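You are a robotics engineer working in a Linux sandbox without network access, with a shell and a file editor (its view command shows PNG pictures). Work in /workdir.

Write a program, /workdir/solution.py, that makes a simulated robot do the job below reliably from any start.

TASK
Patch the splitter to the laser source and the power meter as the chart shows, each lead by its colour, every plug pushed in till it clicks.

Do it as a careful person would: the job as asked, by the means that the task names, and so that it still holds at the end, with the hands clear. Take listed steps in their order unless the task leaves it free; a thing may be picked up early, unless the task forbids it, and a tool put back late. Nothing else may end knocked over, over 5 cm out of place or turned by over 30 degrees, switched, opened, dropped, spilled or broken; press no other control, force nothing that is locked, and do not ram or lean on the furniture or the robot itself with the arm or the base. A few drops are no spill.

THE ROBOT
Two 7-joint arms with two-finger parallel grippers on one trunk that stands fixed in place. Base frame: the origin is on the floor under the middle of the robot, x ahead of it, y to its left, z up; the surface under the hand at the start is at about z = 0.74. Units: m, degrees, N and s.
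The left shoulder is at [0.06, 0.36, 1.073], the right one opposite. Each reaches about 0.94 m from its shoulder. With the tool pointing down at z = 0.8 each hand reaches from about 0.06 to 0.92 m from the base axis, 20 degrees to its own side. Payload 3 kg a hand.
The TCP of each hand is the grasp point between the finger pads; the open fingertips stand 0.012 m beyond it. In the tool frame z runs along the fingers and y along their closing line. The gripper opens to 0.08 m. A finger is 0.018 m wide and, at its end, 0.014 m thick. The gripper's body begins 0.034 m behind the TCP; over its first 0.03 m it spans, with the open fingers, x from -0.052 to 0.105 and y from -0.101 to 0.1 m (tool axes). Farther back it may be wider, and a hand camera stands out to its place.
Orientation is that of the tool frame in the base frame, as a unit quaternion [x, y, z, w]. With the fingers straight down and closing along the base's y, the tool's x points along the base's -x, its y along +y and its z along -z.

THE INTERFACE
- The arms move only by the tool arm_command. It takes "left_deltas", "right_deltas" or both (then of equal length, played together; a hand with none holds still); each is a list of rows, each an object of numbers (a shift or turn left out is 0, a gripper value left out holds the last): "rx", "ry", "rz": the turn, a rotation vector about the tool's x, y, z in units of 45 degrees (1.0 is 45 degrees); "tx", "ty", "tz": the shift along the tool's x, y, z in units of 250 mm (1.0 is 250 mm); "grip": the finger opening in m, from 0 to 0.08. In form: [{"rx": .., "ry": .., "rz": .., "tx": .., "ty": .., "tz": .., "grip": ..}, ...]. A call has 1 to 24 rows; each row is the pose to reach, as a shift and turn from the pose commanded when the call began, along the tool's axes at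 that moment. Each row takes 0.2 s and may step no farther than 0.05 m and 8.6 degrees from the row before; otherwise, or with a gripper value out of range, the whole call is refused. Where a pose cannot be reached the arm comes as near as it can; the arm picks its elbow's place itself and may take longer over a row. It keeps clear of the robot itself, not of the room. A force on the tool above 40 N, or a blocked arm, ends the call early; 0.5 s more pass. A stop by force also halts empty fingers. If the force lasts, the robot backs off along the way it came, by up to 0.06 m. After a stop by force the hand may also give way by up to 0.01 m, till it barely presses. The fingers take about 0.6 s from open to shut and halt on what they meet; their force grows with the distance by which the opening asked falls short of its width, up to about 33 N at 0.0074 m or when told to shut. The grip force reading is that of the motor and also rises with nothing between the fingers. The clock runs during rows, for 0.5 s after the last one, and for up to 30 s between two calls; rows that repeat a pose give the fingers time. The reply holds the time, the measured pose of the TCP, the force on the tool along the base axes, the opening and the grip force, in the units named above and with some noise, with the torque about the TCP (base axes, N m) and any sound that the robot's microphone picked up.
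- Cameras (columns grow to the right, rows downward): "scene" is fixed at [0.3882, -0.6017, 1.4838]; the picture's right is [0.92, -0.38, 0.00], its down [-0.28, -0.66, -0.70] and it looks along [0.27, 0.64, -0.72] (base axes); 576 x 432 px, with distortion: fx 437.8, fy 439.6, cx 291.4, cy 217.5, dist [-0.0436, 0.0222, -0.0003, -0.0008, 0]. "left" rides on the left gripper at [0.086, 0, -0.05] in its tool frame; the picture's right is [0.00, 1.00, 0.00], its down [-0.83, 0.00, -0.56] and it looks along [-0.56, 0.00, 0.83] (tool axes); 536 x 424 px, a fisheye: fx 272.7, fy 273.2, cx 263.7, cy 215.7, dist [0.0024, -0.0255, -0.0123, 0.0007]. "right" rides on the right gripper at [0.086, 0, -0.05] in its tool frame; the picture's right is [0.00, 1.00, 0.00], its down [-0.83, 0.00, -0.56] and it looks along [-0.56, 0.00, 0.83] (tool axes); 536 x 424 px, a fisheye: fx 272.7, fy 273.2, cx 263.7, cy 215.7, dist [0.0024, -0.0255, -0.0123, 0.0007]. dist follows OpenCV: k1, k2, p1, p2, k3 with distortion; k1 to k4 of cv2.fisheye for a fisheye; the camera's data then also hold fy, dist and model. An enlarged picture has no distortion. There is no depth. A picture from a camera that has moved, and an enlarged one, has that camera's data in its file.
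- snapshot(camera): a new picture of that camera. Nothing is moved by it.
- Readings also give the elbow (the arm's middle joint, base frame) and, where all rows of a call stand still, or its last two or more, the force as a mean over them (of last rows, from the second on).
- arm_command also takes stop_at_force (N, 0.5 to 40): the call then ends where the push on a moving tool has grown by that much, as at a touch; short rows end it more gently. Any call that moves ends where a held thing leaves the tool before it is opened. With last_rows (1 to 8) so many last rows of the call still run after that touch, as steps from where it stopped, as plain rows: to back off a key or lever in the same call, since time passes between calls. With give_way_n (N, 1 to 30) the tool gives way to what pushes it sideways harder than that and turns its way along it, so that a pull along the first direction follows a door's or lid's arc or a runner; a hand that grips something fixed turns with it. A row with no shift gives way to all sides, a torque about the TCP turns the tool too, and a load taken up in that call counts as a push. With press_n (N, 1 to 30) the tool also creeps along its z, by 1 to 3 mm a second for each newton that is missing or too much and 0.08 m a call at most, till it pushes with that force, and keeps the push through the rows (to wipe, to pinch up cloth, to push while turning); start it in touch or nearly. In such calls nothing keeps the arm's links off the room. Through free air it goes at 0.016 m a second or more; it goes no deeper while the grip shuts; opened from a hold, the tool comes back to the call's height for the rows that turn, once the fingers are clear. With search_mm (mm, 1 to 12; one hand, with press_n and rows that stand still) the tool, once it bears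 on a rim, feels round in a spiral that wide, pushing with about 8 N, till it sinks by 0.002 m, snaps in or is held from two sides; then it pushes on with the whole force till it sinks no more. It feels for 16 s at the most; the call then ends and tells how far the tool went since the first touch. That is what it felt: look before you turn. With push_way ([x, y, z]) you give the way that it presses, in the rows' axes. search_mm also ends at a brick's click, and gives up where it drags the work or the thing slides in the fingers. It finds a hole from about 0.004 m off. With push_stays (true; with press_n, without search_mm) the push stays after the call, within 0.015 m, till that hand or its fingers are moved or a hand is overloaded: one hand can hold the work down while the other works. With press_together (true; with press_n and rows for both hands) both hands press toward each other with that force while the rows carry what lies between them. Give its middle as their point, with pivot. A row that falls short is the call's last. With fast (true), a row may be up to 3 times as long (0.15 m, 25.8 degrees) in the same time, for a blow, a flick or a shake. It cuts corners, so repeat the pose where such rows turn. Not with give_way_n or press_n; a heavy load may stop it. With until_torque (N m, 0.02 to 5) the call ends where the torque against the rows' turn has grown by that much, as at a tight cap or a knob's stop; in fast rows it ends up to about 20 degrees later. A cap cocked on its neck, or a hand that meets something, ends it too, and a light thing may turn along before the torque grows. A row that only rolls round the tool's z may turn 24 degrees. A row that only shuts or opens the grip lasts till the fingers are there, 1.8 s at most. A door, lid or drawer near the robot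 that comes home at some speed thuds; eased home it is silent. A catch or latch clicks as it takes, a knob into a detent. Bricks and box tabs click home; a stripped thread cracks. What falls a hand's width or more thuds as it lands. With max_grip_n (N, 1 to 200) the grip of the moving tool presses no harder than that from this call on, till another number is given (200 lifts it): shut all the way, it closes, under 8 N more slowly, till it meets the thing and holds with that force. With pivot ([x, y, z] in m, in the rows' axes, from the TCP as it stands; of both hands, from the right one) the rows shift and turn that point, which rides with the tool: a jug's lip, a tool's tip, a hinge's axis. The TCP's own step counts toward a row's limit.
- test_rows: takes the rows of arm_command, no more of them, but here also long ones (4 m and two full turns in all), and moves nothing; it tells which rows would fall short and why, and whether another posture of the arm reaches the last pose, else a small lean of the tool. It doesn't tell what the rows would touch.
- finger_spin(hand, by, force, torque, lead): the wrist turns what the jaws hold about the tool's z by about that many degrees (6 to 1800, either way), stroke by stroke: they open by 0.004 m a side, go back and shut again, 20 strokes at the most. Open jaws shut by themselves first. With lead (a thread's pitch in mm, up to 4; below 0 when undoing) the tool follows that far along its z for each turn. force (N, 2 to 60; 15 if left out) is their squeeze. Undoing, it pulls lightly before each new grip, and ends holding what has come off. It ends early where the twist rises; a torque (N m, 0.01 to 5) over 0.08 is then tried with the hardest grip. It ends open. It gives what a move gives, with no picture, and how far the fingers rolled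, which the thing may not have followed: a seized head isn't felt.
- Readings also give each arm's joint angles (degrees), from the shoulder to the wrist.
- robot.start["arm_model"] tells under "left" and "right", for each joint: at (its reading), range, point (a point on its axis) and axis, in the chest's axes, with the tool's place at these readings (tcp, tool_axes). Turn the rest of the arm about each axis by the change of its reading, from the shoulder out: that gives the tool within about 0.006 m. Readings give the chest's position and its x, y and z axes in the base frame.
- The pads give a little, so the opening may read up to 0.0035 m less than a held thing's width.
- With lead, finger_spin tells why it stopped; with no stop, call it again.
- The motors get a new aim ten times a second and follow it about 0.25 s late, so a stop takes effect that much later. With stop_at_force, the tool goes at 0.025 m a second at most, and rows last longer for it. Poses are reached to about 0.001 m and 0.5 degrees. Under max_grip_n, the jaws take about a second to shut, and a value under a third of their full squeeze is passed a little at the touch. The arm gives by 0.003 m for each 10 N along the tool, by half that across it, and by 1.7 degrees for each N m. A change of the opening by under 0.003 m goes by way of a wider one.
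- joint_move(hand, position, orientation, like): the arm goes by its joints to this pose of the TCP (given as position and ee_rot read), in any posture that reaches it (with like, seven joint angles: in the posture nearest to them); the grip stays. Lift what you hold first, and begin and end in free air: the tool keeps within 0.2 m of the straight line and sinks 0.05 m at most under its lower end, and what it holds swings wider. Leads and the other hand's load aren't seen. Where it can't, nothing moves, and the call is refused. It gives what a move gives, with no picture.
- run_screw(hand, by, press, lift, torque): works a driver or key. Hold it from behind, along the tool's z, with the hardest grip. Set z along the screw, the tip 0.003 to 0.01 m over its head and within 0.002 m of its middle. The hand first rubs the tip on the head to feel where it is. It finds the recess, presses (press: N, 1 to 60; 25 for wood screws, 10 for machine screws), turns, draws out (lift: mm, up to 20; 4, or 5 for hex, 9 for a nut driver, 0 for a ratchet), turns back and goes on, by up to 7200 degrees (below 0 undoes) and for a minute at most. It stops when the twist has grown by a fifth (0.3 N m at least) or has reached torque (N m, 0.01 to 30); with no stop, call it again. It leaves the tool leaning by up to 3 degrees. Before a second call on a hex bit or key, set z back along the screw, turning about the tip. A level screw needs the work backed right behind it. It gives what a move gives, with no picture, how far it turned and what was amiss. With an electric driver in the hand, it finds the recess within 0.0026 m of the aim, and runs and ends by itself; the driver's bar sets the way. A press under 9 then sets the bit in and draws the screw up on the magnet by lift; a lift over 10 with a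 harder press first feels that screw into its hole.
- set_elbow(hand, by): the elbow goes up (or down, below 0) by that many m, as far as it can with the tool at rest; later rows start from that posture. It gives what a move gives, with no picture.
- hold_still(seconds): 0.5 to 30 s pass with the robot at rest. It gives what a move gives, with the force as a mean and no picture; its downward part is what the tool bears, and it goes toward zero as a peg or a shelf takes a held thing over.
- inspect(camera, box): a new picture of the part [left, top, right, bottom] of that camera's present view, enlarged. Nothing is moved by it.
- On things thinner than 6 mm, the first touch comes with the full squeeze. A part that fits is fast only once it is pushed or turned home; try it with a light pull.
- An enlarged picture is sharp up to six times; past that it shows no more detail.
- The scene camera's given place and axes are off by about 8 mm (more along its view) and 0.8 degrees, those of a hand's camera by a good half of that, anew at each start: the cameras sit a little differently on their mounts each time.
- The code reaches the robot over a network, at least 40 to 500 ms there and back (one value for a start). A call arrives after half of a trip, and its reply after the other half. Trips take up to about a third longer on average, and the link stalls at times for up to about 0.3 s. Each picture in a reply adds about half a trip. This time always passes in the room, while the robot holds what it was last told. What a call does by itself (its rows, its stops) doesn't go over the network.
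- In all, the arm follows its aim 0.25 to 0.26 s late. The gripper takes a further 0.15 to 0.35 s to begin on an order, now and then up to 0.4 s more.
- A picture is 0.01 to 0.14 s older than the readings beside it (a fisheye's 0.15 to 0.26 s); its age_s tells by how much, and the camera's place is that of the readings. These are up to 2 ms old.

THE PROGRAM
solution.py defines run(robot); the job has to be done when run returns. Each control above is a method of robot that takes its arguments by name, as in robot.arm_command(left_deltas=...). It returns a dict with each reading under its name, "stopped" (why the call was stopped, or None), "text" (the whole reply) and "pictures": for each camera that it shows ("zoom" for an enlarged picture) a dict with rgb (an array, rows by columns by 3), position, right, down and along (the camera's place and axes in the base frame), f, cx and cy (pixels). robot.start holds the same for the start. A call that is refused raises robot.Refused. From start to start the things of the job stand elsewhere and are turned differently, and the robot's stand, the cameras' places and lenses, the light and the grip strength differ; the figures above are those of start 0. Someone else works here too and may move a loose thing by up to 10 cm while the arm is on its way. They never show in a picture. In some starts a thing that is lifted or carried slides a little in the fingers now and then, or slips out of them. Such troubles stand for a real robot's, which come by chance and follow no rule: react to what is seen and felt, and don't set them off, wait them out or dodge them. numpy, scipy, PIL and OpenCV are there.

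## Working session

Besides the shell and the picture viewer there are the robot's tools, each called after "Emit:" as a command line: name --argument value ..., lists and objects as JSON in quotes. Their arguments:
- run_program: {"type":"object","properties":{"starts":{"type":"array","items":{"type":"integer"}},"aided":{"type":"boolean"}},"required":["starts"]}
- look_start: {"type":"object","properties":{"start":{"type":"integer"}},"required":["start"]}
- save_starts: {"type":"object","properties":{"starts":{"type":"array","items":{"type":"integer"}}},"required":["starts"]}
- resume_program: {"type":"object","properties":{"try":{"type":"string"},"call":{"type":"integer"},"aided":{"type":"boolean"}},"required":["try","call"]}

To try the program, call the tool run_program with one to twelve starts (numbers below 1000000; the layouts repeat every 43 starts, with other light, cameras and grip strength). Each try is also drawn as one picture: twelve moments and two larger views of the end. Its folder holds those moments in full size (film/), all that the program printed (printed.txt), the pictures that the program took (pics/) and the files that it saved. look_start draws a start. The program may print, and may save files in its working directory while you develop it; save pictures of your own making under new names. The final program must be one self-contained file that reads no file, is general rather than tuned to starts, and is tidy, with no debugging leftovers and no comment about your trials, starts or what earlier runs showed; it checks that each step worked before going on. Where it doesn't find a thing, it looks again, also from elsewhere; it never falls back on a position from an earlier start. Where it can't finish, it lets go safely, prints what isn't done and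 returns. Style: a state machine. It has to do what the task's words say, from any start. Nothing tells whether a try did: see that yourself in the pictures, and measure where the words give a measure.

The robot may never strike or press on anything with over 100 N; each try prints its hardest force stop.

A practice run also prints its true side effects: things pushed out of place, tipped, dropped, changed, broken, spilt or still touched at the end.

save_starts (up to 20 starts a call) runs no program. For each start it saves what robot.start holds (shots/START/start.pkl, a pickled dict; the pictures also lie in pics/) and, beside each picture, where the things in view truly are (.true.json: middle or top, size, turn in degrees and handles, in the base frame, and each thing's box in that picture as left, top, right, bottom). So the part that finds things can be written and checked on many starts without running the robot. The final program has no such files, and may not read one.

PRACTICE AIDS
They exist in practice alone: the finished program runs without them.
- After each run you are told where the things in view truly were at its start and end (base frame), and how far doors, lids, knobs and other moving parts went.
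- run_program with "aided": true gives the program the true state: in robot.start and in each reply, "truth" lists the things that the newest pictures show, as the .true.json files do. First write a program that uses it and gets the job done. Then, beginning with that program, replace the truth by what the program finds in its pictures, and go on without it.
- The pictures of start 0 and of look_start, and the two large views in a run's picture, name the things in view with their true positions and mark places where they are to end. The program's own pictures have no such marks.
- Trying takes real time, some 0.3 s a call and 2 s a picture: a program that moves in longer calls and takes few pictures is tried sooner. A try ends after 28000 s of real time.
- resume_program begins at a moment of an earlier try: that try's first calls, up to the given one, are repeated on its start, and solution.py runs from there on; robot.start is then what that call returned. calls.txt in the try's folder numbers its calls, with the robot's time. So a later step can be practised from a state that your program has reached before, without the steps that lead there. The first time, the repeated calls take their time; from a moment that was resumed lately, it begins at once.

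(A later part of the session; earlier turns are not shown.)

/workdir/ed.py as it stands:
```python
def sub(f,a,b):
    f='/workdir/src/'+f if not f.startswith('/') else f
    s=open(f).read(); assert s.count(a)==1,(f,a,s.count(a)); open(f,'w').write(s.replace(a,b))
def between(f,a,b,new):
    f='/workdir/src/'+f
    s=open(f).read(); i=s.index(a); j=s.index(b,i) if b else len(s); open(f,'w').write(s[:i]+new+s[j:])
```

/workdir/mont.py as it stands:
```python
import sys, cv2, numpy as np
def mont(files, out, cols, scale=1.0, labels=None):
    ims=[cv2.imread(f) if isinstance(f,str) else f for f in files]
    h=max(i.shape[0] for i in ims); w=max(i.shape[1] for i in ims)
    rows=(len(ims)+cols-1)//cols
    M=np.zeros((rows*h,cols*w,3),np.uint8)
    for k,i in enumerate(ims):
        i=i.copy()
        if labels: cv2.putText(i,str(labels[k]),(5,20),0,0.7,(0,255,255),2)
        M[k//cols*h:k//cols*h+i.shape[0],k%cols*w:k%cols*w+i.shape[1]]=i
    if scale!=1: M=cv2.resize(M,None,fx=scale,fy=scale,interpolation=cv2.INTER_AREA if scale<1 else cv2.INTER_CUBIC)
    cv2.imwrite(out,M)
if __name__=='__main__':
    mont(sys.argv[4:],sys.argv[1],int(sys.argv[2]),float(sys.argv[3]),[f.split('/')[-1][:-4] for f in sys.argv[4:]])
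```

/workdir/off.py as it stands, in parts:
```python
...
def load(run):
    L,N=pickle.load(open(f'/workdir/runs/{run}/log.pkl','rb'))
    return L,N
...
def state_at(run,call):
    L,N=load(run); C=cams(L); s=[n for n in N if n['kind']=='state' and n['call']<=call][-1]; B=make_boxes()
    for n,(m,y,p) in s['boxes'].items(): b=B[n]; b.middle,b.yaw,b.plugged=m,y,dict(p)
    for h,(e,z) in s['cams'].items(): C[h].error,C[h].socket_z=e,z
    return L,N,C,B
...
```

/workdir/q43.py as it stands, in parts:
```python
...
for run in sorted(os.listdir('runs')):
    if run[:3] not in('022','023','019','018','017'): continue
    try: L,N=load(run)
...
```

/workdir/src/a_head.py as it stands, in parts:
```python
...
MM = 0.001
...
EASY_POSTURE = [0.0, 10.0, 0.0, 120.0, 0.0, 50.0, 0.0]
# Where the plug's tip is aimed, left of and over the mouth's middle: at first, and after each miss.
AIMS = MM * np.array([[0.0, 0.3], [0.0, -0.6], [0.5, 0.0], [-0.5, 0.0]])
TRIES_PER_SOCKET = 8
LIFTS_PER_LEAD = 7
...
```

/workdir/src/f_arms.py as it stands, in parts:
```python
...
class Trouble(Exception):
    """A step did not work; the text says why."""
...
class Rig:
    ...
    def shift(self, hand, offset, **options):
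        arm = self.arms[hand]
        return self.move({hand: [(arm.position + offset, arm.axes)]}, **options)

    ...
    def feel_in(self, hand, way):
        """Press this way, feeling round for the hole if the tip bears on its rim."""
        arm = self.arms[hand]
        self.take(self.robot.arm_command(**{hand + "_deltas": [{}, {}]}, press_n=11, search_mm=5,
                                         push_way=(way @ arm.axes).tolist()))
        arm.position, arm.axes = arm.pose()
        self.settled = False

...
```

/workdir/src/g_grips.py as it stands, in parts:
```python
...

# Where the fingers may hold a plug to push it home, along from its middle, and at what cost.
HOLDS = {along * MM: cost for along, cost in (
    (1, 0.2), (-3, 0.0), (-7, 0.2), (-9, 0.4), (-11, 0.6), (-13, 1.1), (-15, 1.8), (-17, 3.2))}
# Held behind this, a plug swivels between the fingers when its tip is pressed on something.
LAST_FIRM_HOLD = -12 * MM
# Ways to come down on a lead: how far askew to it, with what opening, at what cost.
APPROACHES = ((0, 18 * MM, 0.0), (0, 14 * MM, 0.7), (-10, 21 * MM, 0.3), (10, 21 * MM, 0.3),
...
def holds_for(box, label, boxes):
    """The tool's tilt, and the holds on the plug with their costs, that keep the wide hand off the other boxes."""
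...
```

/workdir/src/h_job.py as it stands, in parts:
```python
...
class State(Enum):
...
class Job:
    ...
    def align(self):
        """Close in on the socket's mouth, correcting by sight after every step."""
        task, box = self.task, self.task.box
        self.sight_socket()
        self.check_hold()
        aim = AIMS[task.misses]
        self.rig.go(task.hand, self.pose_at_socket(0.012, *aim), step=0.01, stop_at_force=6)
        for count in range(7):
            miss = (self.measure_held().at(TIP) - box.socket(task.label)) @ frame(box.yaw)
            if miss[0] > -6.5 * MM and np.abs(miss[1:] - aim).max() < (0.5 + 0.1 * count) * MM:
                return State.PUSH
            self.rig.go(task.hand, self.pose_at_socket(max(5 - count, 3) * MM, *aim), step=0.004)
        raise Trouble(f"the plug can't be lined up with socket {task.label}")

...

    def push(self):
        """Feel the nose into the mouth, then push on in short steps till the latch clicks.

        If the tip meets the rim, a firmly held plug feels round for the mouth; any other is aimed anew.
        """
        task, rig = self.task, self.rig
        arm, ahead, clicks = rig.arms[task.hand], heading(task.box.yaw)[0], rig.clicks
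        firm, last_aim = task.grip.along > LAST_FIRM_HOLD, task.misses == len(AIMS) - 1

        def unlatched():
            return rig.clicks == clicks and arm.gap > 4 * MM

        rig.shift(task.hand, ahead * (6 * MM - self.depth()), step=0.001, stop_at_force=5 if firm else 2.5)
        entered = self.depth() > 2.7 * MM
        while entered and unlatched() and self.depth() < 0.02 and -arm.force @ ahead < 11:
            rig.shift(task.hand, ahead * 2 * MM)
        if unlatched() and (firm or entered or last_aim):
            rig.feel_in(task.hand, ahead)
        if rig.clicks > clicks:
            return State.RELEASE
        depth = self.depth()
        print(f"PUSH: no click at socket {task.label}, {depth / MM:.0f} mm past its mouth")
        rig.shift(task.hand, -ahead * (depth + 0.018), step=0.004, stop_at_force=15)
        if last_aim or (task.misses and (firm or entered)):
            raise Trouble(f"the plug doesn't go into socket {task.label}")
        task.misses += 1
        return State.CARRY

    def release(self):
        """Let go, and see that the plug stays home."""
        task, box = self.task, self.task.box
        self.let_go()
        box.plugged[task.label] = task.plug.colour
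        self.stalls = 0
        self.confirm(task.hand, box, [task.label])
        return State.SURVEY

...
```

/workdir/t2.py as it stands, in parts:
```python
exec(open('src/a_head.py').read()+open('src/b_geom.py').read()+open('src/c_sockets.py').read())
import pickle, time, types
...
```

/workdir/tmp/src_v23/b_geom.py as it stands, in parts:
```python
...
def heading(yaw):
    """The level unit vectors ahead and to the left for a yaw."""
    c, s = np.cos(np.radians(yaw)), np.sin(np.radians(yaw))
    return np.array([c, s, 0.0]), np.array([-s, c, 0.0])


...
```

Emit:
run_program --starts '[68,70,74,66,61,76,77,78,79,80,81,82]'

```text
start 68: the program ran to its end; ended at 1191 s after 653 calls; force stops 0; side effects: none; picture: runs/027_start68/film.png
truly, at the start (base frame, m): yellow test lead middle [0.584, 0.195, 0.742]; yellow plug middle [0.686, 0.274, 0.744], turned -65.0 degrees; yellow plug middle [0.71, 0.223, 0.744], turned -65.0 degrees; blue test lead middle [0.542, -0.245, 0.742]; blue plug middle [0.666, -0.21, 0.744], turned -87.0 degrees; blue plug middle [0.669, -0.266, 0.744], turned -87.0 degrees; orange test lead middle [0.561, 0.03, 0.742]; orange plug middle [0.689, 0.042, 0.744], turned -97.0 degrees; orange plug middle [0.682, -0.014, 0.744], turned -97.0 degrees; green test lead middle [0.607, -0.326, 0.742]; green plug middle [0.737, -0.314, 0.744], turned -124.0 degrees; green plug middle [0.706, -0.361, 0.744], turned -124.0 degrees; red test lead middle [0.591, -0.093, 0.742]; red plug middle [0.72, -0.098, 0.744], turned -104.0 degrees; red plug middle [0.706, -0.152, 0.744], turned -104.0 degrees; laser source middle [0.838, 0.206, 0.792], turned -99.0 degrees
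truly, at the end (base frame, m): yellow test lead middle [0.642, 0.161, 0.761]; yellow plug middle [0.754, 0.219, 0.782], turned -99.0 degrees; yellow plug middle [0.777, 0.086, 0.782], turned -91.0 degrees; blue test lead middle [0.659, -0.088, 0.76]; blue plug middle [0.779, 0.025, 0.782], turned -90.0 degrees; blue plug middle [0.774, -0.199, 0.782], turned -90.0 degrees; orange test lead middle [0.658, -0.127, 0.76]; orange plug middle [0.777, -0.015, 0.782], turned -90.0 degrees; orange plug middle [0.775, -0.239, 0.782], turned -89.0 degrees; green test lead middle [0.661, -0.187, 0.763]; green plug middle [0.779, -0.055, 0.782], turned -90.0 degrees; green plug middle [0.773, -0.279, 0.782], turned -90.0 degrees; red test lead middle [0.659, -0.205, 0.759]; red plug middle [0.778, -0.095, 0.782], turned -90.0 degrees; red plug middle [0.774, -0.319, 0.782], turned -90.0 degrees; laser source middle [0.838, 0.206, 0.792], turned -99.0 degrees
All five leads are patched; every plug clicked and is seen to be home.
began 03:44:41 real 1334 cpu 121 calls 653

start 70: the program ran to its end; ended at 1150 s after 720 calls; force stops 0; side effects: none; picture: runs/027_start70/film.png
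truly, at the start (base frame, m): yellow test lead middle [0.591, 0.255, 0.742]; yellow plug middle [0.684, 0.345, 0.744], turned -58.0 degrees; yellow plug middle [0.713, 0.298, 0.744], turned -58.0 degrees; blue test lead middle [0.594, -0.047, 0.742]; blue plug middle [0.721, -0.025, 0.744], turned -92.0 degrees; blue plug middle [0.719, -0.081, 0.744], turned -92.0 degrees; orange test lead middle [0.598, 0.156, 0.742]; orange plug middle [0.711, 0.219, 0.744], turned -73.0 degrees; orange plug middle [0.727, 0.165, 0.744], turned -73.0 degrees; green test lead middle [0.49, -0.177, 0.742]; green plug middle [0.609, -0.228, 0.744], turned -126.0 degrees; green plug middle [0.576, -0.274, 0.744], turned -126.0 degrees; red test lead middle [0.555, 0.023, 0.742]; red plug middle [0.677, 0.067, 0.744], turned -83.0 degrees; red plug middle [0.683, 0.013, 0.744], turned -83.0 degrees; laser source middle [0.84, 0.308, 0.792], turned -90.0 degrees
truly, at the end (base frame, m): yellow test lead middle [0.64, 0.239, 0.761]; yellow plug middle [0.756, 0.308, 0.783], turned -91.0 degrees; yellow plug middle [0.771, 0.184, 0.782], turned -91.0 degrees; blue test lead middle [0.646, 0.015, 0.759]; blue plug middle [0.773, 0.124, 0.782], turned -89.0 degrees; blue plug middle [0.754, -0.104, 0.782], turned -94.0 degrees; orange test lead middle [0.643, -0.026, 0.76]; orange plug middle [0.772, 0.084, 0.782], turned -89.0 degrees; orange plug middle [0.751, -0.144, 0.782], turned -93.0 degrees; green test lead middle [0.644, -0.065, 0.761]; green plug middle [0.774, 0.044, 0.782], turned -89.0 degrees; green plug middle [0.75, -0.184, 0.782], turned -93.0 degrees; red test lead middle [0.65, -0.109, 0.76]; red plug middle [0.773, 0.004, 0.782], turned -90.0 degrees; red plug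 middle [0.747, -0.224, 0.782], turned -93.0 degrees; laser source middle [0.84, 0.308, 0.792], turned -90.0 degrees
All five leads are patched; every plug clicked and is seen to be home.
began 03:45:29 real 1419 cpu 128 calls 720

start 74: the program ran to its end; ended at 1130 s after 764 calls; force stops 0; side effects: none; picture: runs/027_start74/film.png
truly, at the start (base frame, m): yellow test lead middle [0.538, 0.188, 0.742]; yellow plug middle [0.662, 0.225, 0.744], turned -86.0 degrees; yellow plug middle [0.666, 0.169, 0.744], turned -86.0 degrees; blue test lead middle [0.58, -0.211, 0.743]; blue plug middle [0.726, -0.219, 0.744], turned -97.0 degrees; blue plug middle [0.678, -0.252, 0.744], turned -99.0 degrees; orange test lead middle [0.582, -0.027, 0.742]; orange plug middle [0.703, 0.015, 0.744], turned -83.0 degrees; orange plug middle [0.71, -0.04, 0.744], turned -83.0 degrees; green test lead middle [0.529, -0.447, 0.742]; green plug middle [0.628, -0.365, 0.744], turned -63.0 degrees; green plug middle [0.654, -0.415, 0.744], turned -63.0 degrees; red test lead middle [0.564, -0.154, 0.742]; red plug middle [0.676, -0.091, 0.744], turned -74.0 degrees; red plug middle [0.692, -0.145, 0.744], turned -74.0 degrees; power meter middle [0.84, -0.324, 0.792], turned -93.0 degrees
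truly, at the end (base frame, m): yellow test lead middle [0.641, 0.091, 0.76]; yellow plug middle [0.752, 0.145, 0.782], turned -89.0 degrees; yellow plug middle [0.778, 0.032, 0.782], turned -94.0 degrees; blue test lead middle [0.649, -0.138, 0.759]; blue plug middle [0.771, -0.028, 0.782], turned -94.0 degrees; blue plug middle [0.76, -0.259, 0.782], turned -93.0 degrees; orange test lead middle [0.645, -0.179, 0.76]; orange plug middle [0.768, -0.068, 0.782], turned -94.0 degrees; orange plug middle [0.756, -0.299, 0.782], turned -93.0 degrees; green test lead middle [0.643, -0.218, 0.761]; green plug middle [0.767, -0.108, 0.782], turned -94.0 degrees; green plug middle [0.754, -0.339, 0.782], turned -93.0 degrees; red test lead middle [0.641, -0.256, 0.759]; red plug middle [0.763, -0.148, 0.782], turned -94.0 degrees; red plug middle [0.752, -0.379, 0.782], turned -93.0 degrees; power meter middle [0.84, -0.324, 0.792], turned -93.0 degrees
PUSH: no click at socket IN, 0 mm past its mouth
PUSH: no click at socket IN, 2 mm past its mouth
PUSH: no click at socket IN, 0 mm past its mouth
All five leads are patched; every plug clicked and is seen to be home.
began 03:44:41 real 1392 cpu 125 calls 764

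start 66: the program ran to its end; ended at 1475 s after 810 calls; force stops 0; side effects: none; picture: runs/027_start66/film.png
truly, at the start (base frame, m): yellow test lead middle [0.587, 0.24, 0.742]; yellow plug middle [0.691, 0.316, 0.744], turned -66.0 degrees; yellow plug middle [0.714, 0.265, 0.744], turned -66.0 degrees; blue test lead middle [0.535, -0.062, 0.742]; blue plug middle [0.662, -0.08, 0.744], turned -111.0 degrees; blue plug middle [0.643, -0.132, 0.744], turned -111.0 degrees; orange test lead middle [0.614, 0.078, 0.742]; orange plug middle [0.694, 0.18, 0.744], turned -54.0 degrees; orange plug middle [0.729, 0.136, 0.744], turned -54.0 degrees; green test lead middle [0.579, -0.24, 0.742]; green plug middle [0.7, -0.286, 0.744], turned -123.0 degrees; green plug middle [0.669, -0.333, 0.744], turned -123.0 degrees; red test lead middle [0.618, 0.047, 0.742]; red plug middle [0.748, 0.04, 0.744], turned -106.0 degrees; red plug middle [0.731, -0.015, 0.744], turned -103.0 degrees; power meter middle [0.845, -0.179, 0.792], turned -98.0 degrees
truly, at the end (base frame, m): yellow test lead middle [0.642, 0.251, 0.76]; yellow plug middle [0.752, 0.318, 0.782], turned -97.0 degrees; yellow plug middle [0.778, 0.185, 0.782], turned -90.0 degrees; blue test lead middle [0.656, 0.016, 0.759]; blue plug middle [0.777, 0.125, 0.782], turned -90.0 degrees; blue plug middle [0.769, -0.108, 0.782], turned -98.0 degrees; orange test lead middle [0.653, -0.023, 0.76]; orange plug middle [0.776, 0.085, 0.782], turned -90.0 degrees; orange plug middle [0.765, -0.148, 0.782], turned -98.0 degrees; green test lead middle [0.65, -0.062, 0.76]; green plug middle [0.777, 0.045, 0.782], turned -90.0 degrees; green plug middle [0.759, -0.188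, 0.782], turned -98.0 degrees; red test lead middle [0.653, -0.116, 0.76]; red plug middle [0.777, 0.005, 0.782], turned -90.0 degrees; red plug middle [0.754, -0.227, 0.782], turned -98.0 degrees; laser source middle [0.838, 0.307, 0.792], turned -97.0 degrees
LIFT: the right hand was stopped on its way
LIFT: the right hand was stopped on its way
PUSH: no click at socket IN, -0 mm past its mouth
PUSH: no click at socket IN, 0 mm past its mouth
PUSH: no click at socket IN, 2 mm past its mouth
All five leads are patched; every plug clicked and is seen to be home.
began 03:45:01 real 1655 cpu 147 calls 810

start 61: the program ran to its end; ended at 1116 s after 736 calls; force stops 0; side effects: none; picture: runs/027_start61/film.png
truly, at the start (base frame, m): yellow test lead middle [0.616, 0.259, 0.742]; yellow plug middle [0.736, 0.308, 0.744], turned -80.0 degrees; yellow plug middle [0.745, 0.253, 0.744], turned -80.0 degrees; blue test lead middle [0.526, -0.087, 0.742]; blue plug middle [0.656, -0.061, 0.744], turned -93.0 degrees; blue plug middle [0.647, -0.122, 0.744], turned -96.0 degrees; orange test lead middle [0.525, 0.16, 0.742]; orange plug middle [0.654, 0.163, 0.744], turned -101.0 degrees; orange plug middle [0.643, 0.108, 0.744], turned -101.0 degrees; green test lead middle [0.499, -0.223, 0.742]; green plug middle [0.628, -0.215, 0.744], turned -99.0 degrees; green plug middle [0.619, -0.27, 0.744], turned -99.0 degrees; red test lead middle [0.621, 0.002, 0.742]; red plug middle [0.732, 0.071, 0.744], turned -71.0 degrees; red plug middle [0.748, 0.017, 0.744], turned -71.0 degrees; power meter middle [0.841, -0.169, 0.792], turned -85.0 degrees
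truly, at the end (base frame, m): yellow test lead middle [0.653, 0.255, 0.76]; yellow plug middle [0.776, 0.31, 0.782], turned -90.0 degrees; yellow plug middle [0.777, 0.185, 0.782], turned -91.0 degrees; blue test lead middle [0.65, 0.006, 0.758]; blue plug middle [0.777, 0.125, 0.782], turned -90.0 degrees; blue plug middle [0.751, -0.117, 0.782], turned -85.0 degrees; orange test lead middle [0.652, -0.036, 0.76]; orange plug middle [0.777, 0.085, 0.782], turned -90.0 degrees; orange plug middle [0.756, -0.157, 0.782], turned -85.0 degrees; green test lead middle [0.654, -0.076, 0.761]; green plug middle [0.778, 0.045, 0.782], turned -90.0 degrees; green plug middle [0.76, -0.196, 0.782], turned -85.0 degrees; red test lead middle [0.663, -0.128, 0.759]; red plug middle [0.772, 0.005, 0.783], turned -90.0 degrees; red plug middle [0.763, -0.236, 0.782], turned -85.0 degrees; laser source middle [0.862, 0.31, 0.792], turned -90.0 degrees
All five leads are patched; every plug clicked and is seen to be home.
began 03:44:59 real 1396 cpu 137 calls 736

start 76: the program ran to its end; ended at 1124 s after 652 calls; force stops 0; side effects: none; picture: runs/027_start76/film.png
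truly, at the start (base frame, m): yellow test lead middle [0.554, 0.322, 0.742]; yellow plug middle [0.677, 0.362, 0.744], turned -85.0 degrees; yellow plug middle [0.682, 0.306, 0.744], turned -85.0 degrees; blue test lead middle [0.57, -0.16, 0.742]; blue plug middle [0.675, -0.084, 0.744], turned -66.0 degrees; blue plug middle [0.697, -0.135, 0.744], turned -66.0 degrees; orange test lead middle [0.551, 0.175, 0.742]; orange plug middle [0.68, 0.185, 0.744], turned -98.0 degrees; orange plug middle [0.672, 0.129, 0.744], turned -97.0 degrees; green test lead middle [0.513, -0.253, 0.742]; green plug middle [0.635, -0.213, 0.744], turned -85.0 degrees; green plug middle [0.641, -0.269, 0.744], turned -85.0 degrees; red test lead middle [0.606, 0.094, 0.742]; red plug middle [0.729, 0.054, 0.744], turned -121.0 degrees; red plug middle [0.7, 0.006, 0.744], turned -121.0 degrees; power meter middle [0.848, -0.164, 0.792], turned -87.0 degrees
truly, at the end (base frame, m): yellow test lead middle [0.649, 0.262, 0.76]; yellow plug middle [0.769, 0.319, 0.782], turned -92.0 degrees; yellow plug middle [0.776, 0.188, 0.782], turned -92.0 degrees; blue test lead middle [0.651, 0.013, 0.759]; blue plug middle [0.773, 0.128, 0.782], turned -93.0 degrees; blue plug middle [0.759, -0.108, 0.782], turned -88.0 degrees; orange test lead middle [0.651, -0.028, 0.76]; orange plug middle [0.772, 0.088, 0.782], turned -93.0 degrees; orange plug middle [0.762, -0.148, 0.781], turned -88.0 degrees; green test lead middle [0.651, -0.068, 0.761]; green plug middle [0.77, 0.048, 0.782], turned -93.0 degrees; green plug middle [0.764, -0.188, 0.782], turned -88.0 degrees; red test lead middle [0.652, -0.111, 0.759]; red plug middle [0.768, 0.008, 0.782], turned -92.0 degrees; red plug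 middle [0.767, -0.228, 0.782], turned -88.0 degrees; laser source middle [0.854, 0.316, 0.792], turned -92.0 degrees
All five leads are patched; every plug clicked and is seen to be home.
began 03:44:41 real 1288 cpu 114 calls 652

start 77: the program ran to its end; ended at 1112 s after 705 calls; force stops 0; side effects: none; picture: runs/027_start77/film.png
truly, at the start (base frame, m): yellow test lead middle [0.522, 0.173, 0.742]; yellow plug middle [0.627, 0.249, 0.744], turned -67.0 degrees; yellow plug middle [0.649, 0.198, 0.744], turned -67.0 degrees; blue test lead middle [0.603, -0.165, 0.742]; blue plug middle [0.731, -0.148, 0.744], turned -95.0 degrees; blue plug middle [0.726, -0.204, 0.744], turned -95.0 degrees; orange test lead middle [0.533, -0.036, 0.743]; orange plug middle [0.63, 0.049, 0.744], turned -61.0 degrees; orange plug middle [0.657, -0.001, 0.744], turned -61.0 degrees; green test lead middle [0.573, -0.358, 0.742]; green plug middle [0.685, -0.293, 0.744], turned -73.0 degrees; green plug middle [0.702, -0.346, 0.744], turned -73.0 degrees; red test lead middle [0.57, -0.079, 0.742]; red plug middle [0.697, -0.057, 0.744], turned -92.0 degrees; red plug middle [0.696, -0.112, 0.744], turned -93.0 degrees; laser source middle [0.85, 0.214, 0.792], turned -86.0 degrees
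truly, at the end (base frame, m): yellow test lead middle [0.646, 0.148, 0.759]; yellow plug middle [0.766, 0.208, 0.782], turned -86.0 degrees; yellow plug middle [0.776, 0.086, 0.782], turned -91.0 degrees; blue test lead middle [0.655, -0.097, 0.761]; blue plug middle [0.762, -0.208, 0.782], turned 95.0 degrees; blue plug middle [0.779, 0.025, 0.782], turned 90.0 degrees; orange test lead middle [0.656, -0.133, 0.759]; orange plug middle [0.777, -0.015, 0.782], turned -90.0 degrees; orange plug middle [0.765, -0.248, 0.782], turned -86.0 degrees; green test lead middle [0.656, -0.174, 0.761]; green plug middle [0.778, -0.055, 0.782], turned -90.0 degrees; green plug middle [0.768, -0.288, 0.782], turned -85.0 degrees; red test lead middle [0.66, -0.221, 0.759]; red plug middle [0.777, -0.095, 0.782], turned -90.0 degrees; red plug middle [0.772, -0.327, 0.782], turned -86.0 degrees; laser source middle [0.85, 0.214, 0.792], turned -86.0 degrees
All five leads are patched; every plug clicked and is seen to be home.
began 03:45:01 real 1457 cpu 132 calls 705

start 78: the program ran to its end; ended at 1078 s after 719 calls; force stops 0; side effects: none; picture: runs/027_start78/film.png
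truly, at the start (base frame, m): yellow test lead middle [0.578, 0.285, 0.742]; yellow plug middle [0.66, 0.385, 0.744], turned -52.0 degrees; yellow plug middle [0.694, 0.341, 0.744], turned -52.0 degrees; blue test lead middle [0.586, -0.111, 0.742]; blue plug middle [0.715, -0.116, 0.744], turned -104.0 degrees; blue plug middle [0.701, -0.17, 0.744], turned -104.0 degrees; orange test lead middle [0.573, 0.148, 0.742]; orange plug middle [0.701, 0.165, 0.744], turned -95.0 degrees; orange plug middle [0.696, 0.109, 0.744], turned -95.0 degrees; green test lead middle [0.583, -0.32, 0.742]; green plug middle [0.683, -0.238, 0.744], turned -63.0 degrees; green plug middle [0.708, -0.288, 0.744], turned -63.0 degrees; red test lead middle [0.584, -0.039, 0.742]; red plug middle [0.71, -0.009, 0.744], turned -89.0 degrees; red plug middle [0.711, -0.065, 0.744], turned -90.0 degrees; power meter middle [0.847, -0.163, 0.792], turned -85.0 degrees
truly, at the end (base frame, m): yellow test lead middle [0.645, 0.239, 0.759]; yellow plug middle [0.78, 0.302, 0.782], turned -91.0 degrees; yellow plug middle [0.758, 0.177, 0.782], turned -86.0 degrees; blue test lead middle [0.643, -0.001, 0.759]; blue plug middle [0.761, 0.117, 0.782], turned -86.0 degrees; blue plug middle [0.758, -0.111, 0.782], turned -85.0 degrees; orange test lead middle [0.646, -0.042, 0.761]; orange plug middle [0.765, 0.077, 0.782], turned -86.0 degrees; orange plug middle [0.762, -0.151, 0.782], turned -84.0 degrees; green test lead middle [0.649, -0.085, 0.761]; green plug middle [0.767, 0.038, 0.782], turned -86.0 degrees; green plug middle [0.766, -0.191, 0.782], turned -84.0 degrees; red test lead middle [0.656, -0.121, 0.76]; red plug middle [0.77, -0.002, 0.782], turned -86.0 degrees;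 red plug middle [0.769, -0.23, 0.782], turned -85.0 degrees; laser source middle [0.863, 0.302, 0.792], turned -90.0 degrees
CARRY: no red plug is seen between the fingers
All five leads are patched; every plug clicked and is seen to be home.
began 03:45:22 real 1378 cpu 132 calls 719

start 79: the program ran to its end; ended at 1033 s after 669 calls; force stops 0; side effects: none; picture: runs/027_start79/film.png
truly, at the start (base frame, m): yellow test lead middle [0.52, 0.243, 0.742]; yellow plug middle [0.649, 0.251, 0.744], turned -99.0 degrees; yellow plug middle [0.64, 0.195, 0.744], turned -99.0 degrees; blue test lead middle [0.567, -0.272, 0.742]; blue plug middle [0.682, -0.214, 0.744], turned -75.0 degrees; blue plug middle [0.696, -0.268, 0.744], turned -76.0 degrees; orange test lead middle [0.589, 0.116, 0.742]; orange plug middle [0.716, 0.091, 0.744], turned -114.0 degrees; orange plug middle [0.693, 0.04, 0.744], turned -114.0 degrees; green test lead middle [0.575, -0.364, 0.742]; green plug middle [0.704, -0.361, 0.744], turned -101.0 degrees; green plug middle [0.693, -0.416, 0.744], turned -101.0 degrees; red test lead middle [0.575, -0.134, 0.742]; red plug middle [0.658, -0.035, 0.744], turned -53.0 degrees; red plug middle [0.692, -0.079, 0.744], turned -53.0 degrees; laser source middle [0.828, 0.211, 0.792], turned -85.0 degrees
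truly, at the end (base frame, m): yellow test lead middle [0.632, 0.145, 0.761]; yellow plug middle [0.743, 0.204, 0.782], turned -85.0 degrees; yellow plug middle [0.77, 0.091, 0.782], turned -92.0 degrees; blue test lead middle [0.655, -0.093, 0.759]; blue plug middle [0.766, 0.031, 0.782], turned -92.0 degrees; blue plug middle [0.776, -0.21, 0.781], turned -89.0 degrees; orange test lead middle [0.656, -0.132, 0.761]; orange plug middle [0.765, -0.009, 0.782], turned -92.0 degrees; orange plug middle [0.778, -0.25, 0.782], turned -90.0 degrees; green test lead middle [0.656, -0.171, 0.761]; green plug middle [0.765, -0.049, 0.782], turned -92.0 degrees; green plug middle [0.778, -0.29, 0.782], turned -90.0 degrees; red test lead middle [0.655, -0.21, 0.758]; red plug middle [0.763, -0.088, 0.782], turned -92.0 degrees; red plug middle [0.777, -0.33, 0.782], turned -90.0 degrees; laser source middle [0.828, 0.211, 0.792], turned -85.0 degrees
All five leads are patched; every plug clicked and is seen to be home.
began 03:45:29 real 1290 cpu 121 calls 669

start 80: the program ran to its end; ended at 1344 s after 776 calls; force stops 0; side effects: none; picture: runs/027_start80/film.png
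truly, at the start (base frame, m): yellow test lead middle [0.571, 0.348, 0.742]; yellow plug middle [0.7, 0.349, 0.744], turned -102.0 degrees; yellow plug middle [0.688, 0.295, 0.744], turned -102.0 degrees; blue test lead middle [0.477, -0.162, 0.742]; blue plug middle [0.621, -0.104, 0.744], turned -78.0 degrees; blue plug middle [0.583, -0.235, 0.744], turned -104.0 degrees; orange test lead middle [0.611, 0.009, 0.743]; orange plug middle [0.704, 0.099, 0.744], turned -59.0 degrees; orange plug middle [0.733, 0.051, 0.744], turned -59.0 degrees; green test lead middle [0.544, -0.291, 0.742]; green plug middle [0.677, -0.315, 0.744], turned -105.0 degrees; green plug middle [0.647, -0.357, 0.744], turned -111.0 degrees; red test lead middle [0.581, -0.107, 0.742]; red plug middle [0.702, -0.06, 0.744], turned -81.0 degrees; red plug middle [0.709, -0.115, 0.744], turned -82.0 degrees; laser source middle [0.862, 0.26, 0.792], turned -90.0 degrees
truly, at the end (base frame, m): yellow test lead middle [0.653, 0.204, 0.76]; yellow plug middle [0.779, 0.26, 0.782], turned -90.0 degrees; yellow plug middle [0.777, 0.136, 0.782], turned -90.0 degrees; blue test lead middle [0.66, -0.046, 0.76]; blue plug middle [0.779, 0.076, 0.782], turned -90.0 degrees; blue plug middle [0.771, -0.166, 0.782], turned -89.0 degrees; orange test lead middle [0.659, -0.086, 0.759]; orange plug middle [0.776, 0.036, 0.782], turned -90.0 degrees; orange plug middle [0.772, -0.206, 0.782], turned -89.0 degrees; green test lead middle [0.66, -0.126, 0.761]; green plug middle [0.779, -0.004, 0.782], turned -90.0 degrees; green plug middle [0.774, -0.246, 0.782], turned -89.0 degrees; red test lead middle [0.661, -0.168, 0.759]; red plug middle [0.778, -0.044, 0.782], turned -90.0 degrees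; red plug middle [0.775, -0.286, 0.782], turned -89.0 degrees; laser source middle [0.862, 0.26, 0.792], turned -90.0 degrees
PUSH: no click at socket 3, 2 mm past its mouth
PUSH: no click at socket 3, -2 mm past its mouth
PUSH: no click at socket 3, 1 mm past its mouth
All five leads are patched; every plug clicked and is seen to be home.
began 03:45:28 real 1624 cpu 138 calls 776

start 81: the program ran to its end; ended at 1036 s after 648 calls; force stops 0; side effects: none; picture: runs/027_start81/film.png
truly, at the start (base frame, m): yellow test lead middle [0.54, 0.354, 0.742]; yellow plug middle [0.669, 0.34, 0.744], turned -109.0 degrees; yellow plug middle [0.651, 0.287, 0.744], turned -109.0 degrees; blue test lead middle [0.589, -0.206, 0.742]; blue plug middle [0.697, -0.134, 0.744], turned -69.0 degrees; blue plug middle [0.717, -0.187, 0.744], turned -69.0 degrees; orange test lead middle [0.589, 0.085, 0.742]; orange plug middle [0.688, 0.167, 0.744], turned -62.0 degrees; orange plug middle [0.714, 0.117, 0.744], turned -62.0 degrees; green test lead middle [0.561, -0.289, 0.743]; green plug middle [0.68, -0.237, 0.744], turned -79.0 degrees; green plug middle [0.691, -0.293, 0.744], turned -79.0 degrees; red test lead middle [0.552, 0.019, 0.742]; red plug middle [0.677, 0.051, 0.744], turned -88.0 degrees; red plug middle [0.679, -0.005, 0.744], turned -88.0 degrees; power meter middle [0.831, -0.164, 0.792], turned -88.0 degrees
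truly, at the end (base frame, m): yellow test lead middle [0.651, 0.259, 0.76]; yellow plug middle [0.778, 0.31, 0.782], turned -90.0 degrees; yellow plug middle [0.772, 0.184, 0.782], turned -95.0 degrees; blue test lead middle [0.64, 0.014, 0.76]; blue plug middle [0.769, 0.124, 0.782], turned -94.0 degrees; blue plug middle [0.743, -0.108, 0.782], turned -88.0 degrees; orange test lead middle [0.639, -0.026, 0.76]; orange plug middle [0.764, 0.085, 0.782], turned -95.0 degrees; orange plug middle [0.745, -0.148, 0.782], turned -88.0 degrees; green test lead middle [0.637, -0.067, 0.761]; green plug middle [0.761, 0.045, 0.782], turned -95.0 degrees; green plug middle [0.746, -0.188, 0.782], turned -87.0 degrees; red test lead middle [0.638, -0.107, 0.759]; red plug middle [0.759, 0.005, 0.782], turned -94.0 degrees; red plug middle [0.748, -0.227, 0.782], turned -88.0 degrees; laser source middle [0.862, 0.31, 0.792], turned -90.0 degrees
All five leads are patched; every plug clicked and is seen to be home.
began 03:45:01 real 1240 cpu 113 calls 648

start 82: the program ran to its end; ended at 1316 s after 695 calls; force stops 0; side effects: none; picture: runs/027_start82/film.png
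truly, at the start (base frame, m): yellow test lead middle [0.593, 0.315, 0.742]; yellow plug middle [0.717, 0.28, 0.744], turned -118.0 degrees; yellow plug middle [0.69, 0.231, 0.744], turned -118.0 degrees; blue test lead middle [0.543, -0.22, 0.742]; blue plug middle [0.669, -0.189, 0.744], turned -89.0 degrees; blue plug middle [0.67, -0.245, 0.744], turned -89.0 degrees; orange test lead middle [0.541, 0.069, 0.742]; orange plug middle [0.666, 0.1, 0.744], turned -88.0 degrees; orange plug middle [0.667, 0.044, 0.744], turned -88.0 degrees; green test lead middle [0.715, -0.492, 0.742]; green plug middle [0.807, -0.401, 0.744], turned -58.0 degrees; green plug middle [0.837, -0.449, 0.744], turned -58.0 degrees; red test lead middle [0.6, -0.026, 0.742]; red plug middle [0.727, -0.052, 0.744], turned -114.0 degrees; red plug middle [0.704, -0.103, 0.744], turned -114.0 degrees; laser source middle [0.846, 0.208, 0.792], turned -93.0 degrees
truly, at the end (base frame, m): yellow test lead middle [0.645, 0.154, 0.76]; yellow plug middle [0.761, 0.213, 0.782], turned -93.0 degrees; yellow plug middle [0.777, 0.085, 0.782], turned -90.0 degrees; blue test lead middle [0.648, -0.079, 0.759]; blue plug middle [0.778, 0.025, 0.782], turned -90.0 degrees; blue plug middle [0.755, -0.189, 0.782], turned -91.0 degrees; orange test lead middle [0.648, -0.119, 0.761]; orange plug middle [0.779, -0.015, 0.782], turned -90.0 degrees; orange plug middle [0.756, -0.229, 0.782], turned -91.0 degrees; green test lead middle [0.646, -0.159, 0.762]; green plug middle [0.777, -0.055, 0.782], turned -90.0 degrees; green plug middle [0.754, -0.269, 0.782], turned -91.0 degrees; red test lead middle [0.648, -0.197, 0.759]; red plug middle [0.779, -0.095, 0.782], turned -90.0 degrees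; red plug middle [0.754, -0.309, 0.782], turned -91.0 degrees; laser source middle [0.846, 0.208, 0.792], turned -93.0 degrees
PUSH: no click at socket D, 0 mm past its mouth
PUSH: no click at socket D, -1 mm past its mouth
PUSH: no click at socket D, -1 mm past its mouth
All five leads are patched; every plug clicked and is seen to be home.
began 03:44:41 real 1460 cpu 122 calls 695
```

```bash
cd /workdir && sed -i "s/if run\[:3\] not in('022','023','019','018','017'): continue/if run[:3] not in sys.argv[1:]: continue/" q43.py && python3 q43.py 027 && python3 - <<'EOF'
from off import *
for run in ('027_start74','027_start66','027_start80','027_start82'):
    L,N=load(run)
    for i,(n,k,r) in enumerate(L):
        if k.get('stop_at_force')==2.5 or ('search_mm' in k and any(L[j][1].get('stop_at_force')==2.5 for j in range(i-3,i))):
            h='left' if 'left_deltas' in k else 'right'
            print(run,i,len(k[h+'_deltas']),r[h+'_position'],r[h+'_contact_force'],str(r['stopped'])[:150], r.get('heard'))
EOF
```

```text
132
-5 2 99 stopped 0.48 depth pct [-1.3  0.   4.   4.7  5.1  6. ] feel 0.2 ok 1.0 F [-2.1  0.2 -0.3]
-9 -5 9 stopped 0.56 depth pct [-0.9  0.   3.6  4.9  5.   5.3] feel 0.22 ok 1.0 F [-0.8  0.4 -0.6]
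-13 -9 6 stopped 0.5 depth pct [0.9 1.3 2.8 4.4 5.2 5.5] feel 0.33 ok 1.0 F [-1.9 -0.4 -0.6]
-17 -13 17 stopped 1.0 depth pct [-1.6 -1.3 -0.1  0.3  1.9  3.5] feel 0.24 ok 0.29 F [0.4 0.  0.2]
-21 -17 1 stopped 1.0 depth pct [3.4 3.4 3.4 3.4 3.4 3.4] feel 0.0 ok 1.0 F [ 0.1 -0.2  0.6]
z -0.3 n 14 stopped 0.71 depth<3 0.43 feel 0.43 Fz 0.05 Fy 0.18
z -0.1 n 14 stopped 0.50 depth<3 0.21 feel 0.21 Fz 0.05 Fy 0.28
z 0.1 n 25 stopped 0.48 depth<3 0.32 feel 0.32 Fz -0.10 Fy 0.20
z 0.3 n 17 stopped 0.71 depth<3 0.12 feel 0.12 Fz -0.80 Fy -0.04
z 0.5 n 20 stopped 0.45 depth<3 0.10 feel 0.10 Fz -0.50 Fy 0.49
z 0.7 n 14 stopped 0.14 depth<3 0.00 feel 0.00 Fz -1.20 Fy 0.59
z 0.9 n 4 stopped 0.25 depth<3 0.25 feel 0.25 Fz -0.10 Fy -0.74
027_start61 102 4 [-15.   -0.   -0.3   1.    3.5   0.6   0.8   0.    0.    1.    6.   -0.3   0.2]
027_start66 104 D [-9.   0.1  0.3  0.   5.3 -2.5 -0.9 -0.9  0.   1.   6.   0.2 -0. ]
027_start66 203 4 [-9.   0.1  0.6  0.   4.9 -4.  -0.2 -1.3  0.   1.   4.   0.  -0.2]
027_start66 557 IN [-13.    0.4  -0.2   1.   -0.1  -0.3   0.8   0.2   0.    0.    2.   -0.4   0.3]
027_start66 581 IN [-13.    0.2   0.    1.    0.2   0.5   0.8  -0.4   0.    0.    2.   -0.4  -0.1]
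027_start66 599 IN [-13.    0.2  -0.1   1.    1.9   0.6  -0.2  -1.1   0.    0.    2.    0.9   0.4]
027_start66 617 IN [-13.    0.1   0.6   1.    2.    1.   -1.1  -0.1   1.    1.    2.    0.    0.3]
027_start68 98 4 [-9.   0.3  0.8  0.   5.5 -3.4 -1.4  0.6  0.   1.   5.   0.6  0.1]
027_start68 148 D [-9.   0.7  0.3  1.   3.9  1.1 -0.6 -1.3  0.   1.   5.   0.2 -0.1]
027_start68 629 IN [-17.    0.1   0.5   1.    3.4   0.1  -0.2   0.6   0.    1.    6.   -0.2   0.1]
027_start74 678 IN [-15.   -0.4   0.1   1.    0.2  -1.2   0.2   0.2   0.    0.    2.   -0.3  -0. ]
027_start74 699 IN [-15.    0.4  -0.7   1.    1.8   0.5   0.2   0.6   0.    0.    2.    0.1   0.2]
027_start74 726 IN [-15.   -0.3  -0.    1.    0.3   0.4  -0.7   0.5   0.    0.    2.    0.3  -0.3]
027_start74 744 IN [-15.   -0.    0.    1.    2.2   0.4   0.   -1.4   1.    1.    2.    0.2   0.2]
027_start77 100 D [-11.    0.1  -0.1   1.    2.5   0.7   0.8   0.5   1.    1.    2.   -0.2  -0.3]
027_start79 649 IN [-11.    0.5   0.8   1.    0.9  -1.2   0.3  -0.4   1.    1.    2.    0.6   0.4]
027_start80 569 3 [-15.    0.3  -0.    1.    1.9   0.2   0.3  -0.8   0.    0.    2.   -0.1   0.1]
027_start80 590 3 [-15.   -0.   -0.6   1.   -1.6  -0.3  -0.   -0.3   0.    0.    2.    0.    0.1]
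027_start80 611 3 [-15.    0.1   0.2   1.    0.7   0.8   0.7   1.    0.    0.    2.   -0.2   0.1]
027_start80 629 3 [-15.   -0.3  -0.2   1.   -1.   -0.7  -0.3   1.2   1.    1.    2.   -0.3   0.4]
027_start82 148 D [-13.   -0.2   0.2   1.    0.5  -0.2  -0.1   0.2   0.    0.    2.   -0.2  -0.1]
027_start82 169 D [-13.   -0.1  -1.1   1.   -0.7  -0.7   0.7   0.3   0.    0.    2.    0.3  -0.2]
027_start82 187 D [-13.    1.   -0.    1.   -1.2   0.5  -0.1  -0.2   0.    0.    2.   -0.4   0.2]
027_start82 205 D [-13.   -0.1  -0.4   1.   -0.1   0.9  -0.2   0.4   1.    1.    2.   -0.2   0. ]
027_start74 679 10 [0.7503, 0.0324, 0.7921] [-1.2, 0.3, 0.2] stopped in row 5 (left hand): the force on the tool changed by as much as was asked; the commanded pose now lies on the row's line, as far along as th None
027_start74 700 12 [0.7526, 0.0341, 0.7929] [0.5, 0.2, 0.6] stopped in row 9 (left hand): the force on the tool changed by as much as was asked; the commanded pose now lies on the row's line, as far along as th None
027_start74 727 10 [0.7513, 0.0352, 0.7926] [0.3, -0.7, 0.5] stopped in row 6 (left hand): the force on the tool changed by as much as was asked; the commanded pose now lies on the row's line, as far along as th None
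027_start74 745 12 [0.7534, 0.034, 0.7923] [0.4, 0.0, -1.4] stopped in row 8 (left hand): the force on the tool changed by as much as was asked; the commanded pose now lies on the row's line, as far along as th None
027_start74 746 2 [0.763, 0.0328, 0.7937] [-0.6, 0.4, -1.5] stopped in row 2 (left hand): it sank and bears again, or is held from two sides; the commanded pose is now the measured one snap
027_start66 558 12 [0.7535, 0.1854, 0.7935] [-0.3, 0.8, 0.2] stopped in row 6 (left hand): the force on the tool changed by as much as was asked; the commanded pose now lies on the row's line, as far along as th None
027_start66 582 11 [0.7538, 0.186, 0.7939] [0.5, 0.8, -0.4] stopped in row 5 (left hand): the force on the tool changed by as much as was asked; the commanded pose now lies on the row's line, as far along as th None
027_start66 600 11 [0.7555, 0.1855, 0.7927] [0.6, -0.2, -1.1] stopped in row 9 (left hand): the force on the tool changed by as much as was asked; the commanded pose now lies on the row's line, as far along as th None
027_start66 618 13 [0.7558, 0.1859, 0.7943] [1.0, -1.1, -0.1] stopped in row 9 (left hand): the force on the tool changed by as much as was asked; the commanded pose now lies on the row's line, as far along as th None
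027_start66 619 2 [0.7646, 0.1854, 0.7947] [-0.4, 0.5, -1.2] stopped in row 2 (left hand): it sank and bears again, or is held from two sides; the commanded pose is now the measured one snap
027_start80 570 11 [0.7541, -0.0044, 0.7922] [0.2, 0.3, -0.8] stopped in row 8 (right hand): the force on the tool changed by as much as was asked; the commanded pose now lies on the row's line, as far along as t None
027_start80 591 12 [0.7516, -0.0038, 0.7903] [-0.3, 0.0, -0.3] stopped in row 5 (right hand): the force on the tool changed by as much as was asked; the commanded pose now lies on the row's line, as far along as t None
027_start80 612 12 [0.7545, -0.0043, 0.7924] [0.8, 0.7, 1.0] stopped in row 7 (right hand): the force on the tool changed by as much as was asked; the commanded pose now lies on the row's line, as far along as t None
027_start80 630 12 [0.7528, -0.0045, 0.792] [-0.7, -0.3, 1.2] stopped in row 5 (right hand): the force on the tool changed by as much as was asked; the commanded pose now lies on the row's line, as far along as t None
027_start80 631 2 [0.7637, -0.0041, 0.7922] [-1.2, 0.7, 0.2] stopped in row 2 (right hand): it sank and bears again, or is held from two sides; the commanded pose is now the measured one snap
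027_start82 149 10 [0.7288, -0.3088, 0.7938] [-0.2, -0.1, 0.2] stopped in row 5 (right hand): the force on the tool changed by as much as was asked; the commanded pose now lies on the row's line, as far along as t None
027_start82 170 12 [0.7274, -0.3086, 0.7927] [-0.7, 0.7, 0.3] stopped in row 5 (right hand): the force on the tool changed by as much as was asked; the commanded pose now lies on the row's line, as far along as t None
027_start82 188 12 [0.7277, -0.3088, 0.7938] [0.5, -0.1, -0.2] stopped in row 6 (right hand): the force on the tool changed by as much as was asked; the commanded pose now lies on the row's line, as far along as t None
027_start82 206 13 [0.7289, -0.3092, 0.7932] [0.9, -0.2, 0.4] stopped in row 8 (right hand): the force on the tool changed by as much as was asked; the commanded pose now lies on the row's line, as far along as t None
027_start82 207 2 [0.7387, -0.3093, 0.7938] [-0.2, 0.8, -0.5] stopped in row 2 (right hand): it sank and bears again, or is held from two sides; the commanded pose is now the measured one snap
```

```bash
cd /workdir && python3 - <<'EOF'
from ed import *
sub('g_grips.py','''# Held behind this, a plug swivels between the fingers when its tip is pressed on something.
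LAST_FIRM_HOLD = -12 * MM
''','')
sub('g_grips.py','''# Where the fingers may hold a plug to push it home, along from its middle, and at what cost.
''','''# Where the fingers may hold a plug to push it home, along from its middle, and at what cost:
# held far back, it swivels between them when its tip meets the socket's rim.
''')
sub('a_head.py','''# Where the plug's tip is aimed, left of and over the mouth's middle: at first, and after each miss.
AIMS = MM * np.array([[0.0, 0.3], [0.0, -0.6], [0.5, 0.0], [-0.5, 0.0]])
''','')
sub('h_job.py','aim = AIMS[task.misses]','aim = np.array([0.0, -0.3 if task.misses else 0.5]) * MM')
between('h_job.py','    def push(self):','    def release(self):','''    def push(self):
        """Feel the nose into the mouth, then push on in short steps till the latch clicks."""
        task, rig = self.task, self.rig
        arm, ahead, clicks = rig.arms[task.hand], heading(task.box.yaw)[0], rig.clicks

        def unlatched():
            return rig.clicks == clicks and arm.gap > 4 * MM

        rig.shift(task.hand, ahead * (6 * MM - self.depth()), step=0.001, stop_at_force=5)
        while unlatched() and 2.5 * MM < self.depth() < 0.02 and -arm.force @ ahead < 11:
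            rig.shift(task.hand, ahead * 2 * MM)
        if unlatched():
            rig.feel_in(task.hand, ahead)
        if rig.clicks > clicks:
            return State.RELEASE
        depth = self.depth()
        print(f"PUSH: no click at socket {task.label}, {depth / MM:.0f} mm past its mouth")
        rig.shift(task.hand, -ahead * (depth + 0.018), step=0.004, stop_at_force=15)
        task.misses += 1
        if task.misses > 1:
            raise Trouble(f"the plug doesn't go into socket {task.label}")
        return State.CARRY

''')
from off import *
for run in ('027_start68','027_start80','027_start82','027_start66','027_start74','027_start61'):
    L,N,C,B=state_at(run,60)
    print(run,{l:(holds_for(b,l,B.values())[0],round(max(holds_for(b,l,B.values())[1])*1e3)) for b in B.values() for l in b.offsets if max(holds_for(b,l,B.values())[1])<-0.004})
    print('   ',[(n['call'],n['label'],round(n['grip']['along']*1e3),n['grip']['tilt'],round(n['grip']['cost'],1),round(n['gap']*1e3,1),n['next']) for n in N if n['kind']=='task' and (n['grip']['along']<-0.008 or n['next']!='CARRY')])
for run in ('027_start66','027_start78'):
    L,N=load(run); print([(n['call'],n['name'],n['text']) for n in N if n['kind']=='trouble'])
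EOF
```

```text
027_start68 {'IN': (25.0, -17)}
    [(82, '4', -9, 20.0, np.float64(0.4), 8.0, 'CARRY'), (129, 'D', -9, 20.0, np.float64(1.4), 7.9, 'CARRY'), (610, 'IN', -17, 25.0, np.float64(0.3), 7.9, 'CARRY')]
027_start80 {}
    [(547, '3', -15, 20.0, np.float64(2.1), 8.0, 'CARRY')]
027_start82 {'IN': (20.0, -7), '3': (20.0, -7), '4': (25.0, -7)}
    [(126, 'D', -13, 20.0, np.float64(3.8), 7.5, 'CARRY')]
027_start66 {'IN': (25.0, -13)}
    [(85, 'D', -9, 20.0, np.float64(0.4), 7.7, 'CARRY'), (138, '4', -48, 0.0, np.float64(6.2), 0.8, 'LAY_DOWN'), (161, '4', -48, 0.0, np.float64(6.3), 1.2, 'LAY_DOWN'), (184, '4', -9, 20.0, np.float64(2.4), 7.7, 'CARRY'), (538, 'IN', -13, 25.0, np.float64(0.0), 7.7, 'CARRY')]
027_start74 {'IN': (25.0, -15)}
    [(656, 'IN', -15, 25.0, np.float64(0.3), 8.0, 'CARRY')]
027_start61 {'4': (25.0, -15)}
    [(83, '4', -15, 25.0, np.float64(0.0), 7.7, 'CARRY'), (134, 'D', -128, 0.0, np.float64(6.7), 2.0, 'LAY_DOWN'), (157, 'D', -98, 0.0, np.float64(6.5), 1.9, 'LAY_DOWN'), (180, 'D', -3, 20.0, np.float64(3.4), 8.1, 'LAY_DOWN')]
[(352, 'grasp', 'the right hand was stopped on its way'), (352, 'lift', 'the right hand was stopped on its way'), (365, 'grasp', 'the right hand was stopped on its way'), (365, 'lift', 'the right hand was stopped on its way')]
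[(158, 'measure_held', 'no red plug is seen between the fingers'), (158, 'carry', 'no red plug is seen between the fingers')]
```

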